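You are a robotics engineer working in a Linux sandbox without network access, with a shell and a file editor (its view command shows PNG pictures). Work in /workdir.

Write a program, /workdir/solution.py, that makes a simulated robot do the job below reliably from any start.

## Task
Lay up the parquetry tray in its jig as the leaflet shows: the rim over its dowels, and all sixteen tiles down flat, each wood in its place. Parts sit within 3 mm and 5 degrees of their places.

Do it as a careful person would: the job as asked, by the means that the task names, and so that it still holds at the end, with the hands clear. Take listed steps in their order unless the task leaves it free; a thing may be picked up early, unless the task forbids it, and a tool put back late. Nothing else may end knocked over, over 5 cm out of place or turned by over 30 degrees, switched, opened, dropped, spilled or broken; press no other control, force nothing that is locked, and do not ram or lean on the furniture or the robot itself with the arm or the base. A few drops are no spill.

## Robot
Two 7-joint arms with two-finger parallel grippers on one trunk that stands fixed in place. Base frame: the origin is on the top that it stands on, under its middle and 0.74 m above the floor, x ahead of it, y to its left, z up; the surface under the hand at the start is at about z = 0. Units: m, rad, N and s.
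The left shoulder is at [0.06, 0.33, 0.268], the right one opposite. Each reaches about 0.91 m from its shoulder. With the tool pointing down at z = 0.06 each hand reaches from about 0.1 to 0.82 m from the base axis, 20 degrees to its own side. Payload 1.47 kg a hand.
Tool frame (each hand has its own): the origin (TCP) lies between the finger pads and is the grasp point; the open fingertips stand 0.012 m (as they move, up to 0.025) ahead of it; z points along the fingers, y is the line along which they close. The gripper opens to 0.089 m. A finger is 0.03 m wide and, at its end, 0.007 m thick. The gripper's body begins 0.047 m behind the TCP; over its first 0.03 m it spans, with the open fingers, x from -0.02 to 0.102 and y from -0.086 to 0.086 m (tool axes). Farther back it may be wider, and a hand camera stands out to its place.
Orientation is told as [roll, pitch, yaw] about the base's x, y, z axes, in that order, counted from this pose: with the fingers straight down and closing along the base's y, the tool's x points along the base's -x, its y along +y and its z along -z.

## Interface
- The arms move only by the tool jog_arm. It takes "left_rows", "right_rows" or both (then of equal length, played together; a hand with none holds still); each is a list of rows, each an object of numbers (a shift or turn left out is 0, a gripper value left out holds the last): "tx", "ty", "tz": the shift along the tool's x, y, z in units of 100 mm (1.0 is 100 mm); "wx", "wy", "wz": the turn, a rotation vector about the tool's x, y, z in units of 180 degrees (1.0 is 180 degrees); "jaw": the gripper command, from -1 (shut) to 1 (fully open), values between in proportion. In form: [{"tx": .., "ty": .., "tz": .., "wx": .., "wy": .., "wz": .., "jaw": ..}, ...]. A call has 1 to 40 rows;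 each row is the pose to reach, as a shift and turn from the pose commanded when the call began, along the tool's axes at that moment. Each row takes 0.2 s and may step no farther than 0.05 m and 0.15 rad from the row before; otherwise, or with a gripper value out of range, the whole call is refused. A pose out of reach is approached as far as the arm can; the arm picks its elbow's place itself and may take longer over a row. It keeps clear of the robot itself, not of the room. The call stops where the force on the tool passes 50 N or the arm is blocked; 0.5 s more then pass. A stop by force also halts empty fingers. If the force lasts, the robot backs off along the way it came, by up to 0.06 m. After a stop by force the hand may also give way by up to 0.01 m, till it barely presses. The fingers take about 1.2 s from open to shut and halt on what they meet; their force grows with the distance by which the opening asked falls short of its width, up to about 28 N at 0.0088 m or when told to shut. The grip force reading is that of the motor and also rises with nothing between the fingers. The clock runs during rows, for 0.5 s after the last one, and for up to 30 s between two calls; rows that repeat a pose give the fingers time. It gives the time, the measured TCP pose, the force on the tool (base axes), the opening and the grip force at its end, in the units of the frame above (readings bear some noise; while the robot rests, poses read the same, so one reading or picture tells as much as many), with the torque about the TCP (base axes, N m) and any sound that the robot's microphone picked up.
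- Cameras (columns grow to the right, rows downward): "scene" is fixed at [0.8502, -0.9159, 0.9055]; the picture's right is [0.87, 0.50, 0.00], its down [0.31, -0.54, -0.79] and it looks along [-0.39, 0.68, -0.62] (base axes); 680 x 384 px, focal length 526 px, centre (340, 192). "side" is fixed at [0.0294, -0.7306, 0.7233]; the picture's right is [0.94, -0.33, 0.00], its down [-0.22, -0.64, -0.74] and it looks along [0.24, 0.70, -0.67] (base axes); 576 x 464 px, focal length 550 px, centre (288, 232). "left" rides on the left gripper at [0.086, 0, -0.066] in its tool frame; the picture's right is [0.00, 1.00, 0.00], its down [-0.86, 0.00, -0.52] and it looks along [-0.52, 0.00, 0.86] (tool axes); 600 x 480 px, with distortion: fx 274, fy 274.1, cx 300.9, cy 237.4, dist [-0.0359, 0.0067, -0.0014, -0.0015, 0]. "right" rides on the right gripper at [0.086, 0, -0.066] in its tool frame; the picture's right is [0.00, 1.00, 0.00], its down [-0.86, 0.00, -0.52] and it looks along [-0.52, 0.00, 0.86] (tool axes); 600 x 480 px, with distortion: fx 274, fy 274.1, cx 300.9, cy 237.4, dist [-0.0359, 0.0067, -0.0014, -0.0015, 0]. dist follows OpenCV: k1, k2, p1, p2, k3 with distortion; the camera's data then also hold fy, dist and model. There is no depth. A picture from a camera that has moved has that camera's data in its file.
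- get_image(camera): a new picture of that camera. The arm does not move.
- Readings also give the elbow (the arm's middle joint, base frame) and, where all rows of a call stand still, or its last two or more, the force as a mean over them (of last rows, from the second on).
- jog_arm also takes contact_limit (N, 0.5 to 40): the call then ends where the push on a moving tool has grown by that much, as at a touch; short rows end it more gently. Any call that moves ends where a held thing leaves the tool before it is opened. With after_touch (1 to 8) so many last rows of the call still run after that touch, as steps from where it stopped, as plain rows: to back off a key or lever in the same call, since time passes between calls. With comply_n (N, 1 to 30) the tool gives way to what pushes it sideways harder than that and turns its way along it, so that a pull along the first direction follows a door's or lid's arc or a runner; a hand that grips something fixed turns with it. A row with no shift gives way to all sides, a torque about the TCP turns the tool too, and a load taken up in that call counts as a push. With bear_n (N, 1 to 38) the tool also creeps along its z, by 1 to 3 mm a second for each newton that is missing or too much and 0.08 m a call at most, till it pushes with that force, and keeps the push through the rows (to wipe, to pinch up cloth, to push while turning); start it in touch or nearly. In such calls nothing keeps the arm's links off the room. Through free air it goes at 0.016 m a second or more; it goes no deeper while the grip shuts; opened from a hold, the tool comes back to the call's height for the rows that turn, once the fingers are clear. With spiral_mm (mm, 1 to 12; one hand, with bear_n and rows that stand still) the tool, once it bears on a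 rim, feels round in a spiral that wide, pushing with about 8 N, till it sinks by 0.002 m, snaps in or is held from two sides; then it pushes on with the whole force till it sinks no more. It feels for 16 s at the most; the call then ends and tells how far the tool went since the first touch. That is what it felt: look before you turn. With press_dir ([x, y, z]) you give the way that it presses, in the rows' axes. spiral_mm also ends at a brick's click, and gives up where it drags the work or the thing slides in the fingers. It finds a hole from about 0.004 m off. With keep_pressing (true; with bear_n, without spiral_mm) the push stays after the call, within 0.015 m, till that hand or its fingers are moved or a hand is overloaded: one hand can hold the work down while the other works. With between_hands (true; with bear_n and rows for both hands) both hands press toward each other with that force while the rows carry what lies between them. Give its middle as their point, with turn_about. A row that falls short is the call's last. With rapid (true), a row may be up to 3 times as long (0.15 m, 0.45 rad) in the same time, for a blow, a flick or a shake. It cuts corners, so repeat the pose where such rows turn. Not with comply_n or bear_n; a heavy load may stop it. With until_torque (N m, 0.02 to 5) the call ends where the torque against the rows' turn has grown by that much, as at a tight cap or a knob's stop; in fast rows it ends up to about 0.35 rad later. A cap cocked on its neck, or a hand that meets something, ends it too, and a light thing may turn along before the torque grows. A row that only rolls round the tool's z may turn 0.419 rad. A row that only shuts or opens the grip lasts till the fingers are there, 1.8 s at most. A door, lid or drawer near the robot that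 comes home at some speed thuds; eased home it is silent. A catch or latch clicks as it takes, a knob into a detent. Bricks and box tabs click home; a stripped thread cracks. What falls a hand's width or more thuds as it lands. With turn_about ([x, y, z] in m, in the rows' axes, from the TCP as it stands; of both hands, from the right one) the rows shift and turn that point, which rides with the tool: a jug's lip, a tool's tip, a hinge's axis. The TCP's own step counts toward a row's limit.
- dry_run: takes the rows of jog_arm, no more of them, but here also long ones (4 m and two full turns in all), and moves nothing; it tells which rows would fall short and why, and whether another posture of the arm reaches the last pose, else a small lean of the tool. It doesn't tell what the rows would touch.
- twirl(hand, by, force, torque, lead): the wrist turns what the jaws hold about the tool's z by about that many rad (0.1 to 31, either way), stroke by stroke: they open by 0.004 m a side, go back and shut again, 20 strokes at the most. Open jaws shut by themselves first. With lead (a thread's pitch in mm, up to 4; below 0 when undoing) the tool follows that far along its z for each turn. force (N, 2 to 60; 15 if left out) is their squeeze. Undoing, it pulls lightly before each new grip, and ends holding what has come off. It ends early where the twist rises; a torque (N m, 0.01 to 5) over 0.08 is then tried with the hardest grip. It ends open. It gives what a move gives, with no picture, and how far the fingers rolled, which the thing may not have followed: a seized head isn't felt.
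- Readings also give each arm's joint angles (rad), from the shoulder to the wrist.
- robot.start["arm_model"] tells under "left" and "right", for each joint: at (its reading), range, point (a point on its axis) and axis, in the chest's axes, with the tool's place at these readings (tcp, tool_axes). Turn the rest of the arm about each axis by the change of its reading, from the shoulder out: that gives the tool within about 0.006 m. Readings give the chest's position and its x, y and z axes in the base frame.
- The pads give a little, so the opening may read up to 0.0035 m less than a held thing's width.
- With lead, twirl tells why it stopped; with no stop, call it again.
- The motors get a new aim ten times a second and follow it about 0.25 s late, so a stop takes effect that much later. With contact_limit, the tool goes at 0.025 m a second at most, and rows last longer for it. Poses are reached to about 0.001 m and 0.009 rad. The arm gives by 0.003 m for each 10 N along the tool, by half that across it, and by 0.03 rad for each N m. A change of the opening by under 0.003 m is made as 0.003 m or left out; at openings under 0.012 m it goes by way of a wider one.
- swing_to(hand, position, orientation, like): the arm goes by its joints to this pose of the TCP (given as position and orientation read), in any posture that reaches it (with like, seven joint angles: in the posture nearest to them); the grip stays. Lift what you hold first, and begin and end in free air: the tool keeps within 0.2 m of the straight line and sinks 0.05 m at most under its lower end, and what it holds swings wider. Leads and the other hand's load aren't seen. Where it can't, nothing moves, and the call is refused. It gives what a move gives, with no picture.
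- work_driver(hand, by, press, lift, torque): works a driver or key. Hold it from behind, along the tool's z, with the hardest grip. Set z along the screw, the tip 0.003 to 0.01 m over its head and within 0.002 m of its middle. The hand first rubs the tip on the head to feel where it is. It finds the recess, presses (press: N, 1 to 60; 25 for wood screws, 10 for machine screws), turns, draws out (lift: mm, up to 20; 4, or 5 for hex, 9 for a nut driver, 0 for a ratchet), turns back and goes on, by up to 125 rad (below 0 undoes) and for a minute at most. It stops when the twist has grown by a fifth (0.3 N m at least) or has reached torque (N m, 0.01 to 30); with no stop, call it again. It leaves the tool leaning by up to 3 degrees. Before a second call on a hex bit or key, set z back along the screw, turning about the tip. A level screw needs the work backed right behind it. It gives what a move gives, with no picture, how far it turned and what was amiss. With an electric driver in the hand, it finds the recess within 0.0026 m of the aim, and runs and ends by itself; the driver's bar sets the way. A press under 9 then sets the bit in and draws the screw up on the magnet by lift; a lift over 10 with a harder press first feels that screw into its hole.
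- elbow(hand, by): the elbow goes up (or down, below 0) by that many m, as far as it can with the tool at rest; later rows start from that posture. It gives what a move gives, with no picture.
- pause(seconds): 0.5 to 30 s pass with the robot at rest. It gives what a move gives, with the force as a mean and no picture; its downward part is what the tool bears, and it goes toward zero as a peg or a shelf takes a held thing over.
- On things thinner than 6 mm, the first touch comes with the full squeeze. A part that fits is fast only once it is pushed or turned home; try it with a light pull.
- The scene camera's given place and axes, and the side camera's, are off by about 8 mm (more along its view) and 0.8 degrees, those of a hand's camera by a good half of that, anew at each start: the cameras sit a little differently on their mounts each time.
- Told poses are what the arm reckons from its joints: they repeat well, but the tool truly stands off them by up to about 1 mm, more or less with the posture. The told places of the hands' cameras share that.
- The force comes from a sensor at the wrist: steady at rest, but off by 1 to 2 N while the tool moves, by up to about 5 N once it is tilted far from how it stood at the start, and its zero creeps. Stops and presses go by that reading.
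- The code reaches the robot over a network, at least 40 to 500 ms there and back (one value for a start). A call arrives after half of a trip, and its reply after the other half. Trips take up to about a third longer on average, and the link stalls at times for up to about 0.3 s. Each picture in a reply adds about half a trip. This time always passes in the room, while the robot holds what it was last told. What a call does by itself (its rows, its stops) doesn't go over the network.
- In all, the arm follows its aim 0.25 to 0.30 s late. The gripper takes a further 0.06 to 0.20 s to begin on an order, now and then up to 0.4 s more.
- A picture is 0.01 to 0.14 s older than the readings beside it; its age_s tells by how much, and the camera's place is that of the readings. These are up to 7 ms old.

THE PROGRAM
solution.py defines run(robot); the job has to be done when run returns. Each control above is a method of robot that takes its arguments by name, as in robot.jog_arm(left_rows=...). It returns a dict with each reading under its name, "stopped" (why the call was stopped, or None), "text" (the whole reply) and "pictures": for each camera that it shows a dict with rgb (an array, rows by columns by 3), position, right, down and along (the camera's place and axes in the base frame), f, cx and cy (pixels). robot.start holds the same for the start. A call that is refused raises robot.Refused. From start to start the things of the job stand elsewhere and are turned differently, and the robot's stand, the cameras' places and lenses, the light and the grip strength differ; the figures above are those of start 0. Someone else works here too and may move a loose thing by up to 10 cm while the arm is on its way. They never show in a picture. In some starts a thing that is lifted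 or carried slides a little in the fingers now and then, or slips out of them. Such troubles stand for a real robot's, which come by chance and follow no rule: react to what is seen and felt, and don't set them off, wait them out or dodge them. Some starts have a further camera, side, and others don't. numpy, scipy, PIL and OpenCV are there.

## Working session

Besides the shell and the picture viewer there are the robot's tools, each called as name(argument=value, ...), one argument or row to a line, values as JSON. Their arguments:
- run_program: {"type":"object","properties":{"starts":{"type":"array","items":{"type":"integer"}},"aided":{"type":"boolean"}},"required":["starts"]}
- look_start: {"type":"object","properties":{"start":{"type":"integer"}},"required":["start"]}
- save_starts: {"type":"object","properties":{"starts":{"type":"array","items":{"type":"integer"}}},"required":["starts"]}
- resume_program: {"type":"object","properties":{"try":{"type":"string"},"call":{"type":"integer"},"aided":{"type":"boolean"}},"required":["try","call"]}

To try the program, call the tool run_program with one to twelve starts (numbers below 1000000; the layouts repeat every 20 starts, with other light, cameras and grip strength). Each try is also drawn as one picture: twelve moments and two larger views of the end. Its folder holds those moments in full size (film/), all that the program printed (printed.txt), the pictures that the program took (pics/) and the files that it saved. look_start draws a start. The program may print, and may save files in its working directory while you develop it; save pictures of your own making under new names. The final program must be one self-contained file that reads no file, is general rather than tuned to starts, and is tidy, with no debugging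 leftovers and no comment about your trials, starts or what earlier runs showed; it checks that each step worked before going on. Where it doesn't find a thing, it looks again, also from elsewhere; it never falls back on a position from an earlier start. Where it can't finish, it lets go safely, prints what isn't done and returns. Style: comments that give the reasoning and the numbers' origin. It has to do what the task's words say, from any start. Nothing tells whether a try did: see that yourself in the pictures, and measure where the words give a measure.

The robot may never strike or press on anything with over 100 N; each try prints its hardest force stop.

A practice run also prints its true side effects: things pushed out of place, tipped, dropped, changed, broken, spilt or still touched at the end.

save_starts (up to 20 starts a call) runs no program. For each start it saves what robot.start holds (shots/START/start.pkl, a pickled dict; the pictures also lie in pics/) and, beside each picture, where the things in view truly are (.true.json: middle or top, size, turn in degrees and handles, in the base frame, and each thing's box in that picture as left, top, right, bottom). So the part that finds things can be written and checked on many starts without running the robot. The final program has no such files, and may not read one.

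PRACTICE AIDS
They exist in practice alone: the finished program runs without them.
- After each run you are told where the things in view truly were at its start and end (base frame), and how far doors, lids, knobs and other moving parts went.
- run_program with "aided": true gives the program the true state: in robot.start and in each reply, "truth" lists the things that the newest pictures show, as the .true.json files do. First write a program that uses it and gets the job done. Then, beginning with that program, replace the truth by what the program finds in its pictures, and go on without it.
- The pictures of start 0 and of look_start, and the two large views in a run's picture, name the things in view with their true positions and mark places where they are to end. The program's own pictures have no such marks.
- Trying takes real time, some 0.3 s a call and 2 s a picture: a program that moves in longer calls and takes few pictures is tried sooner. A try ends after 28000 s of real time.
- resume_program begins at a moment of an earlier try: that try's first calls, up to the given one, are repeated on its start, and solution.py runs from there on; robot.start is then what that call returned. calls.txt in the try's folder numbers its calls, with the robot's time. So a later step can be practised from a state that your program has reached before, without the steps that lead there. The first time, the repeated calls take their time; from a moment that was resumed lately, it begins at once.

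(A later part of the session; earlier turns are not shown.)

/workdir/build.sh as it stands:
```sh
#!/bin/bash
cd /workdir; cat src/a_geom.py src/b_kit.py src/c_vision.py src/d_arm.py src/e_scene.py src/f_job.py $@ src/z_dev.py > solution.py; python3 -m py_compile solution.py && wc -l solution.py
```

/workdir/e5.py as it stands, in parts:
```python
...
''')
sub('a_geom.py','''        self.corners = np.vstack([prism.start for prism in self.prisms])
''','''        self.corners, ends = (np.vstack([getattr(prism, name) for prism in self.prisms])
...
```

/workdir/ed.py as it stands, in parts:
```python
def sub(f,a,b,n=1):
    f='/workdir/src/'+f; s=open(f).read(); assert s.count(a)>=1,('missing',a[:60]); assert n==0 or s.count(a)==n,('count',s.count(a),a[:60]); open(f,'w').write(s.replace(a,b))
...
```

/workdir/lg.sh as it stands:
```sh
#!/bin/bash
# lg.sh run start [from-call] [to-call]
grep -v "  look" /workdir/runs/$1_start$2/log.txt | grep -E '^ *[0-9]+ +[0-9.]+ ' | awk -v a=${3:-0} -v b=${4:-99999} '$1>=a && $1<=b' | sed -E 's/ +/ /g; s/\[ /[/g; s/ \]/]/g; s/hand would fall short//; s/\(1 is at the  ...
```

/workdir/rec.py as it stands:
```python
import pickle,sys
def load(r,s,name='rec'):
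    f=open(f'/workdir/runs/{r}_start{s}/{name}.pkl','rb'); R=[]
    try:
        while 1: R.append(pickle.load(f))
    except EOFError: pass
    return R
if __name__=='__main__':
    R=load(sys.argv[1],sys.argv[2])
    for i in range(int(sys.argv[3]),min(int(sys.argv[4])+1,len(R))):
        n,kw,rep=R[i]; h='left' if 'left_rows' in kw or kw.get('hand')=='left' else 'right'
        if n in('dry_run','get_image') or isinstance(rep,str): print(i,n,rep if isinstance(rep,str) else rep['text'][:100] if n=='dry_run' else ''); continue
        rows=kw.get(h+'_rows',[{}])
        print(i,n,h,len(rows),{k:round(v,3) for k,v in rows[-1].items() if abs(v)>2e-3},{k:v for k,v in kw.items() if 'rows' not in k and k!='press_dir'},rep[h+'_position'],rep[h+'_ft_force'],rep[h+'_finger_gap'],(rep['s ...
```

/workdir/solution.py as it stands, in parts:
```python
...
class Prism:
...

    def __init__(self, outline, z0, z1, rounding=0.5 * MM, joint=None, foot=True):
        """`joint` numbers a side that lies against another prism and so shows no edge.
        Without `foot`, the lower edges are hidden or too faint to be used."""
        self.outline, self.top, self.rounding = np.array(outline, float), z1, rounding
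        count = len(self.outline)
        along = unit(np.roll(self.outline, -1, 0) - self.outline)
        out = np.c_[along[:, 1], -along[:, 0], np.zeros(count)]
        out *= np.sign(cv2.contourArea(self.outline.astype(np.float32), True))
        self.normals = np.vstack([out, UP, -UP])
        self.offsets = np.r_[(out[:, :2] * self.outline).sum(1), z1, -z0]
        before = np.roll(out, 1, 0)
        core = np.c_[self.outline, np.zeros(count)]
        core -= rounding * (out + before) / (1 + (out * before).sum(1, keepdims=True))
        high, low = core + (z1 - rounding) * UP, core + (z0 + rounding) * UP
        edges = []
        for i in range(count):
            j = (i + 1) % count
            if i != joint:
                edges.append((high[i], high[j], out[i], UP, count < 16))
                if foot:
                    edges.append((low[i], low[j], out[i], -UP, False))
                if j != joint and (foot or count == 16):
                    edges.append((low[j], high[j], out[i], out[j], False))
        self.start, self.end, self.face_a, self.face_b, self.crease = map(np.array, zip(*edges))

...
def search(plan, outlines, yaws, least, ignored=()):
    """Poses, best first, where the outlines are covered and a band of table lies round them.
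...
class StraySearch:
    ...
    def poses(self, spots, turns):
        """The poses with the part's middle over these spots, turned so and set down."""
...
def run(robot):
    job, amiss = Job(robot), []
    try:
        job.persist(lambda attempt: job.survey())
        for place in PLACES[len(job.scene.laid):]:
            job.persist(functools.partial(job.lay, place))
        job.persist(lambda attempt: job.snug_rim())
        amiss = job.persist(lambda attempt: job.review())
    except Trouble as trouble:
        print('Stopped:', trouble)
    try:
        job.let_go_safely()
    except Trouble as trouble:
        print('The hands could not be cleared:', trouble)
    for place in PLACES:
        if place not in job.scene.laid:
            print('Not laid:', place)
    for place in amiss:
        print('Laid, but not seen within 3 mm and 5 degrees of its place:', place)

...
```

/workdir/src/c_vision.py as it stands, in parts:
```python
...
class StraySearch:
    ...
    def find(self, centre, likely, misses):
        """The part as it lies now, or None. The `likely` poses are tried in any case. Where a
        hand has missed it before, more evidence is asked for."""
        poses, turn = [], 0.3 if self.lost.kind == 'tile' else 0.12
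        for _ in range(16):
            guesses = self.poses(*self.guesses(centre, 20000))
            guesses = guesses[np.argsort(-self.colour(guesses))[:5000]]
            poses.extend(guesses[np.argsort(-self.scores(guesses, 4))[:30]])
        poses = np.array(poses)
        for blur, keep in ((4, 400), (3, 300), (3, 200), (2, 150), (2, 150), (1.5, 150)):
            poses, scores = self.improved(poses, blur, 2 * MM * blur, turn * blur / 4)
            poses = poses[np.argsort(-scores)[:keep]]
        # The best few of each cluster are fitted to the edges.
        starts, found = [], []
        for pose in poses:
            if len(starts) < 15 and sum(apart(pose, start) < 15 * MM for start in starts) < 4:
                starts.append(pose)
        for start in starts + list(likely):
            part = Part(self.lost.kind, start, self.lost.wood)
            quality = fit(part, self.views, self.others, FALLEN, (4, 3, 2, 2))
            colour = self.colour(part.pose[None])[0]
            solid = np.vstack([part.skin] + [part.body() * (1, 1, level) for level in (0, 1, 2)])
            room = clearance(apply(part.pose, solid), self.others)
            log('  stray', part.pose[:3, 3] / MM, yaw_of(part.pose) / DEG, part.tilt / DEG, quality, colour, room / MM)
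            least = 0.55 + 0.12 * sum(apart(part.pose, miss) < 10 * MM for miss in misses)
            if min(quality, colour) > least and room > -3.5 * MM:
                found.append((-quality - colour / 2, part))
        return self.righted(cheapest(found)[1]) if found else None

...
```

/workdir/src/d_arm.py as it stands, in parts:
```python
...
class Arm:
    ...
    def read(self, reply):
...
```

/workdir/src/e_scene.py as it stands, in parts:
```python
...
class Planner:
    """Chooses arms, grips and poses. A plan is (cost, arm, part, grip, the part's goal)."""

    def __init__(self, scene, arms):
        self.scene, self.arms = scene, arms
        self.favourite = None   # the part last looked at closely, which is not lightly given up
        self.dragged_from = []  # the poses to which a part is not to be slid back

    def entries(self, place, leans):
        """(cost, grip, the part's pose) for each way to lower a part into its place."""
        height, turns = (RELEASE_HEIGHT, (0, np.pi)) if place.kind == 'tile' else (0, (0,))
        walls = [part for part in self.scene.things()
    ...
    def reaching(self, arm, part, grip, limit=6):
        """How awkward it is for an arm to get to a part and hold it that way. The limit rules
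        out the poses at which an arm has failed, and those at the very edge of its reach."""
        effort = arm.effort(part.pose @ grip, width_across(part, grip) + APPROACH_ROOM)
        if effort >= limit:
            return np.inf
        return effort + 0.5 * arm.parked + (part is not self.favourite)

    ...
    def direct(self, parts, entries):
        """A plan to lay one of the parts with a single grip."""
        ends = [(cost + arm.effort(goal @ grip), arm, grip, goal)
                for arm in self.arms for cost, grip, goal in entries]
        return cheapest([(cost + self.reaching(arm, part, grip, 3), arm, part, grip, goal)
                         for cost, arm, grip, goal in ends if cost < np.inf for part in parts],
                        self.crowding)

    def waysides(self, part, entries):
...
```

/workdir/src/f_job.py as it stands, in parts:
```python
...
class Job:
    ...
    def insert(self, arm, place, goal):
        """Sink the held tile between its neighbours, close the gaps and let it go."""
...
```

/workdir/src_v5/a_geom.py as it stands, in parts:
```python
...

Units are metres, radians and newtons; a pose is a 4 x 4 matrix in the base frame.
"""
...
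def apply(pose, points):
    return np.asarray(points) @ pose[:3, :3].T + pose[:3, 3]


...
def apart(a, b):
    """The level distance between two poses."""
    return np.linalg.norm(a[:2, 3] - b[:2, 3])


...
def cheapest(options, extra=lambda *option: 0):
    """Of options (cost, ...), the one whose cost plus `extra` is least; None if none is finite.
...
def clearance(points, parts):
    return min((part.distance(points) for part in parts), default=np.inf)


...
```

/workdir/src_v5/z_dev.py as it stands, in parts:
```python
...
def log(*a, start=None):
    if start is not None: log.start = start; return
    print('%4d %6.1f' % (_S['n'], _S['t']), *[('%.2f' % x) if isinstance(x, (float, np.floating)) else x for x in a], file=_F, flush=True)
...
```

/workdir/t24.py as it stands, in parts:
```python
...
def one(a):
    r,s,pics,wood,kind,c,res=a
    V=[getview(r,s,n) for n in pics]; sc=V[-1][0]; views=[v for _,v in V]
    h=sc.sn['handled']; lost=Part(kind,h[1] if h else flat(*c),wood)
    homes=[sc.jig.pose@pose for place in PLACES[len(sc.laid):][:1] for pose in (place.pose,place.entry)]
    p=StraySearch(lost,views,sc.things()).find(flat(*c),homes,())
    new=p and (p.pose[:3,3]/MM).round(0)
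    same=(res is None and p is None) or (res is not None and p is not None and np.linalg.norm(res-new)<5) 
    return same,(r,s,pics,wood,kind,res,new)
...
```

View /workdir/pics/a.png

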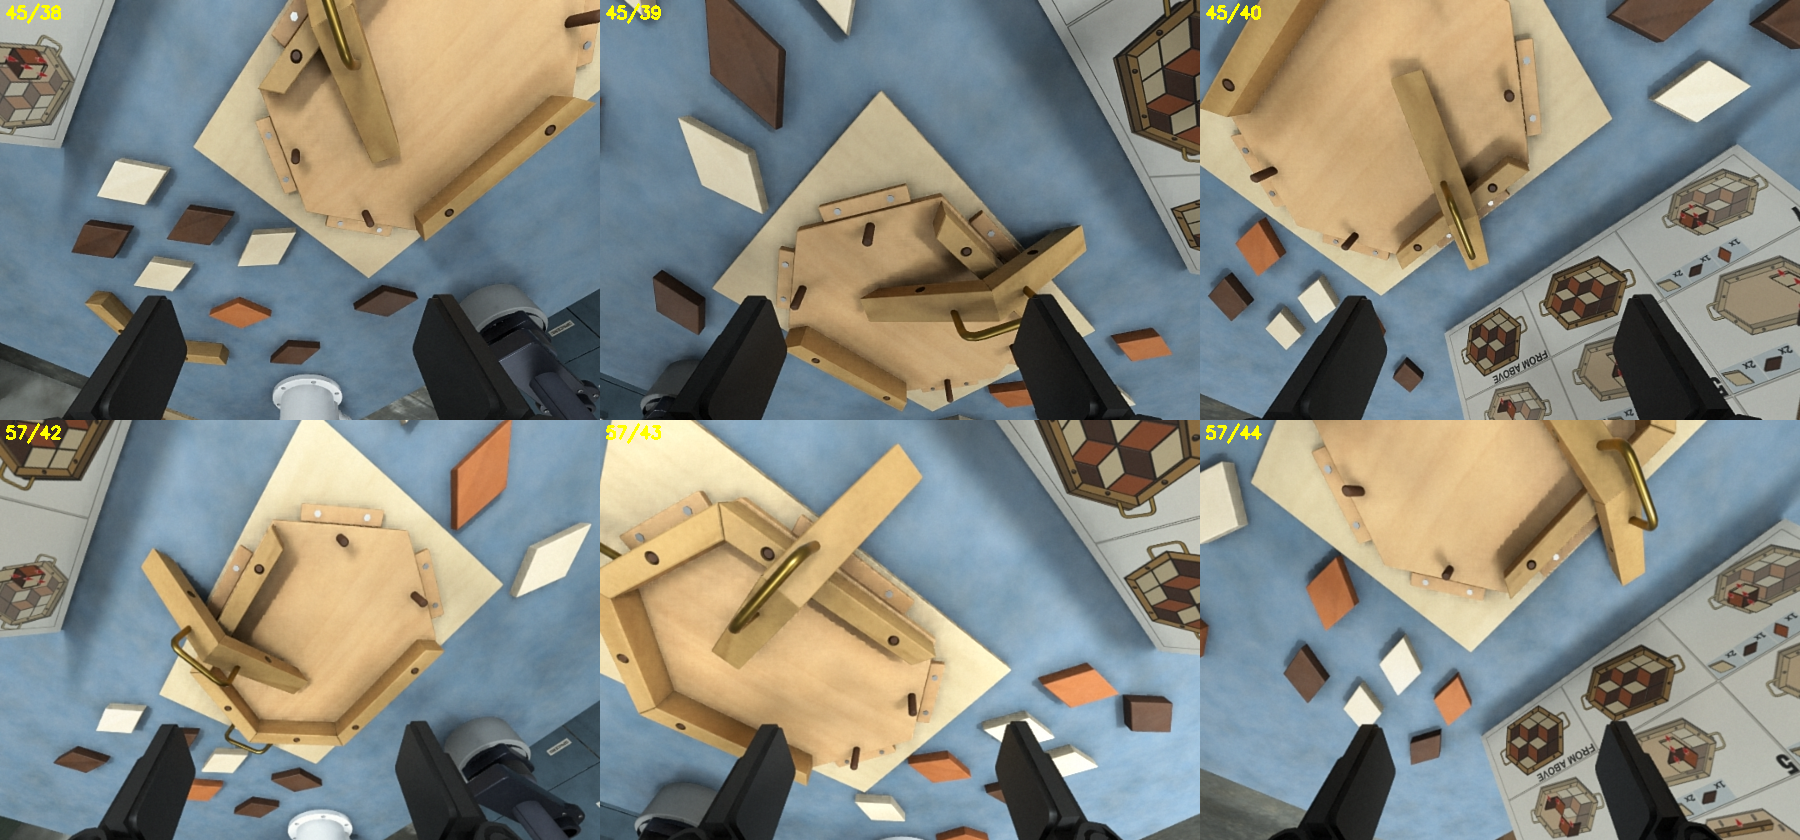

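```bash
cd /workdir && cat > t37.py <<'EOF'
import glob,re,numpy as np
from rec import load
n=0; out={'rail':[],'end':[],'tile':[]}; tries=0
for d in sorted(glob.glob('runs/0[12]*_start*')):
    r,s=d.split('/')[-1].split('_start')
    try: L=open(d+'/log.txt').read().split('\n'); R=load(r,s)
    except Exception: continue
    tries+=1; kind=None
    for l in L:
        m=re.match(r' *(\d+) +([\d.]+) (.*)',l)
        if not m: continue
        t=m[3]
        if t.startswith('hover'): w=t.split(); h=w[1]; kind=w[2] if w[2] in('rail','end') else 'tile'
        if t.startswith('gripped'): g=int(m[1]),float(m[2])
        if 'TROUBLE it slipped' in t:
            try: p=np.array(R[int(m[1])][2][h+'_position']); p0=np.array(R[g[0]][2][h+'_position'])
            except Exception: continue
            out[kind].append((round(float(m[2])-g[1],1),int(np.linalg.norm((p-p0)[:2])*1000),int(p[2]*1000)))
print(tries,{k:len(v) for k,v in out.items()})
for k in ('rail','end'): print(k,sorted(out[k]))
T=np.array(out['tile']); print('tile time pct',np.percentile(T[:,0],[10,25,50,75,90,100]),'dist',np.percentile(T[:,1],[10,25,50,75,90,100]))
EOF
python3 t37.py
```

```text
99 {'rail': 8, 'end': 4, 'tile': 51}
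rail [(1.4, 65, 107), (1.6, 0, 58), (1.6, 94, 108), (1.8, 12, 107), (2.5, 239, 95), (2.9, 275, 107), (3.8, 58, 94), (3.9, 97, 150)]
end [(1.7, 64, 107), (1.8, 42, 107), (3.2, 312, 108), (13.5, 1, 51)]
tile time pct [1.7 1.8 2.5 3.1 4.7 6.8] dist [ 51.   78.5 175.  237.  301.  406. ]
```

```bash
cd /workdir && grep -h -A3 "== oak end at (0, 146)" runs/02[1-4]_start*/log.txt | grep hover | awk '{print $4, ($7+0==0 && $8+0!=0 ? $8:$8)}' | sed 's/]//' | awk '{print $1, ($2>0?"same":"cross")}' | sort | uniq -c; ./lg.sh 024 52 243 250 | cut -c1-110 | head -24; ./lg.sh 024 52 320 327 | cut -c1-110 | head -8
```

```text
      1 left cross
     15 left same
 245 534.0 PIC 46
 247 537.3 PIC 47
 250 542.0 PIC 48
 250 542.0 stray [333.46 427.12 4.37] 69.82 6.78 0.97 0.98 -4.44
 250 542.0 stray [333.47 427.12 4.38] 69.82 6.77 0.96 0.98 -4.44
 250 542.0 stray [333.46 427.11 4.36] 69.82 6.79 0.97 0.98 -4.43
 250 542.0 stray [333.46 427.11 4.36] 69.82 6.79 0.96 0.98 -4.43
 250 542.0 stray [310.84 246.7 17.05] 90.19 0.24 0.52 0.73 -2.25
 250 542.0 stray [310.84 246.7 17.05] 90.19 0.24 0.52 0.73 -2.25
 250 542.0 hunt oak end [308.93 380.19] None
 322 731.8 PIC 67
 324 735.1 PIC 68
 327 739.6 PIC 69
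 327 739.6 stray [333.47 426.94 3.8] 69.79 6.85 0.95 0.98 -0.29
 327 739.6 stray [333.46 426.94 3.79] 69.79 6.85 0.95 0.98 -0.29
 327 739.6 stray [333.47 426.94 3.81] 69.79 6.83 0.95 0.98 -0.30
 327 739.6 stray [333.47 426.95 3.81] 69.79 6.83 0.95 0.98 -0.29
 327 739.6 stray [310.64 -47.12 20.75] -89.59 5.57 0.40 0.30 -4.82
```

```bash
cd /workdir && cat > /tmp/e.py <<'EOF'
import sys; sys.path.insert(0,'/workdir')
from ed import *
sub('c_vision.py',"""            room = clearance(apply(part.pose, solid), self.others)
""","""            # It can't lie inside something else. But it may have pushed things aside as it fell,
            # so a very good match is doubted only where one of its own like lies.
            room = clearance(apply(part.pose, solid), [
                other for other in self.others if min(quality, colour) < 0.85
                or (other.kind, other.wood) == (part.kind, part.wood)])
""")
sub('e_scene.py',"""        \"\"\"A plan to lay one of the parts with a single grip.\"\"\"
""","""        \"\"\"A plan to lay one of the parts with a single grip. An end is best taken from its own
        side, which spares it a half turn over the rails.\"\"\"
""")
sub('e_scene.py',"""        return cheapest([(cost + self.reaching(arm, part, grip, 3), arm, part, grip, goal)
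""","""        return cheapest([(cost + self.reaching(arm, part, grip, 3)
                          + 10 * apart(part.pose, goal) * (part.kind == 'end'),
                          arm, part, grip, goal)
""")
EOF
python3 /tmp/e.py; ./build.sh; sed -i 's/    p=StraySearch/    sc.track(views,flat(*c)); p=StraySearch/' t24.py; (time timeout 570 python3 t24.py 022 023) 2>&1 | cut -c1-140 | tail -30
```

```text
2094 solution.py
91
023 42 [18, 19, 20] oak rail [406.  13.  46.] [407.   7.  46.]
023 44 [14, 15, 16] oak rail None [425.  10.  30.]
023 44 [44, 45, 46] oak rail [490.  79.  -1.] [434.  16.  25.]

real	4m30.186s
user	8m12.296s
sys	0m31.820s
```

```bash
cd /workdir && cat > final.py <<'EOF'
import re,ast,glob,collections
parts=[open(f).read() for f in sorted(glob.glob('src/[a-f]_*.py'))]
s='\n\n\n'.join(p.strip('\n') for p in parts)+'\n'
s='\n'.join(l for l in s.split('\n') if not re.match(r'\s*(if .*: )?log\(',l))
s=s.replace('PLACES[len(job.scene.laid):]:','PLACES:')
open('solution.py','w').write(s)
t=ast.parse(s)
assert not re.search(r'(?<![\w.])log[(.]',s)
names=collections.Counter()
for n in ast.walk(t):
    if isinstance(n,ast.Name) and isinstance(n.ctx,ast.Load): names[n.id]+=1
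    if isinstance(n,ast.Attribute) and isinstance(n.ctx,ast.Load): names[n.attr]+=1
for n in ast.walk(t):
    if isinstance(n,(ast.FunctionDef,ast.ClassDef)) and not names[n.name] and n.name not in('run','__init__','__str__'): print('unused def',n.name)
    if isinstance(n,ast.Attribute) and isinstance(n.ctx,ast.Store) and not names[n.attr]: print('unused attr',n.attr)
    if isinstance(n,ast.Name) and isinstance(n.ctx,ast.Store) and not names[n.id] and n.id!='_': print('unused name',n.id)
    if isinstance(n,ast.FunctionDef):
        loads={m.id for m in ast.walk(n) if isinstance(m,ast.Name) and isinstance(m.ctx,ast.Load)}
        for m in ast.walk(n):
            if isinstance(m,ast.Name) and isinstance(m.ctx,ast.Store) and m.id not in loads and m.id!='_': print('unused local',n.name,m.id)
        for a in n.args.args:
            if a.arg not in loads and a.arg!='self': print('unused arg',n.name,a.arg)
for i,l in enumerate(s.split('\n'),1):
    if len(l)>100 or l!=l.rstrip(): print('line',i,l)
print(len(s.split('\n')),'lines')
EOF
python3 final.py; grep -n -iE "truth|start [0-9]|trial|earlier|open\(|pickle|debug|layout" solution.py; grep -n "^# ---" -B3 solution.py | head -50
```

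```text
unused arg crowding arm
unused arg crowding goal
unused arg hindrance arm
unused attr force
2015 lines
10-import numpy as np
11-from scipy.spatial.transform import Rotation
12-
13:# ------------------------------------------------------------------------------ geometry
--
234-        for one in a.prisms for other in b.prisms)
235-
236-
237:# ------------------------------------------------------------------------------- the kit
--
376-    for wood, right, up, walls in PATTERN]
377-
378-
379:# -------------------------------------------------------------------------------- vision
--
841-        return part
842-
843-
844:# ------------------------------------------------------------------------------ the arms
--
1116-        return self.at(self.side * np.pi / 2, 0.42, 0.33)
1117-
1118-
1119:# ------------------------------------------------------------------------- what is where
--
1238-        return spots
1239-
1240-
1241:# ------------------------------------------------------------------------------ planning
--
1490-        return cheapest(options, prospect)
1491-
1492-
1493:# ------------------------------------------------------------------------------- the job
```

```bash
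cd /workdir && cat > /tmp/e.py <<'EOF'
import sys; sys.path.insert(0,'/workdir')
from ed import *
sub('a_geom.py',"""Units are metres""","""The hand cameras survey the table and are calibrated on the jig. Each part is found by its
footprint, located by fitting its edges to a close picture, checked in the fingers, lowered by
feel and looked at in its place. A part that has been moved or has fallen is searched for and
taken up again. At the end the whole tray is measured.

Units are metres""")
sub('e_scene.py',"""    \"\"\"Chooses arms, grips and poses. A plan is (cost, arm, part, grip, the part's goal).\"\"\"
""","""    \"\"\"Chooses arms, grips and poses. A plan is (cost, arm, part, grip, the part's goal).
    Costs only rank the choices: 1 is a slight drawback, 6 a pose at which the arm has failed.\"\"\"
""")
EOF
python3 /tmp/e.py; sed -i "s/^s=s.replace('PLACES\[len/s=s.replace(\"        self.force = np.array(reply[self.name + '_ft_force'])\\\\n\",'')\n&/" final.py; python3 final.py; python3 -c "import solution"; cp solution.py final_1.py; tail -22 solution.py
```

```text
unused arg crowding arm
unused arg crowding goal
unused arg hindrance arm
2020 lines
                    arm.follow(arm.rise())


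def run(robot):
    job, amiss = Job(robot), []
    try:
        job.persist(lambda attempt: job.survey())
        for place in PLACES:
            job.persist(functools.partial(job.lay, place))
        job.persist(lambda attempt: job.snug_rim())
        amiss = job.persist(lambda attempt: job.review())
    except Trouble as trouble:
        print('Stopped:', trouble)
    try:
        job.let_go_safely()
    except Trouble as trouble:
        print('The hands could not be cleared:', trouble)
    for place in PLACES:
        if place not in job.scene.laid:
            print('Not laid:', place)
    for place in amiss:
        print('Laid, but not seen within 3 mm and 5 degrees of its place:', place)
```

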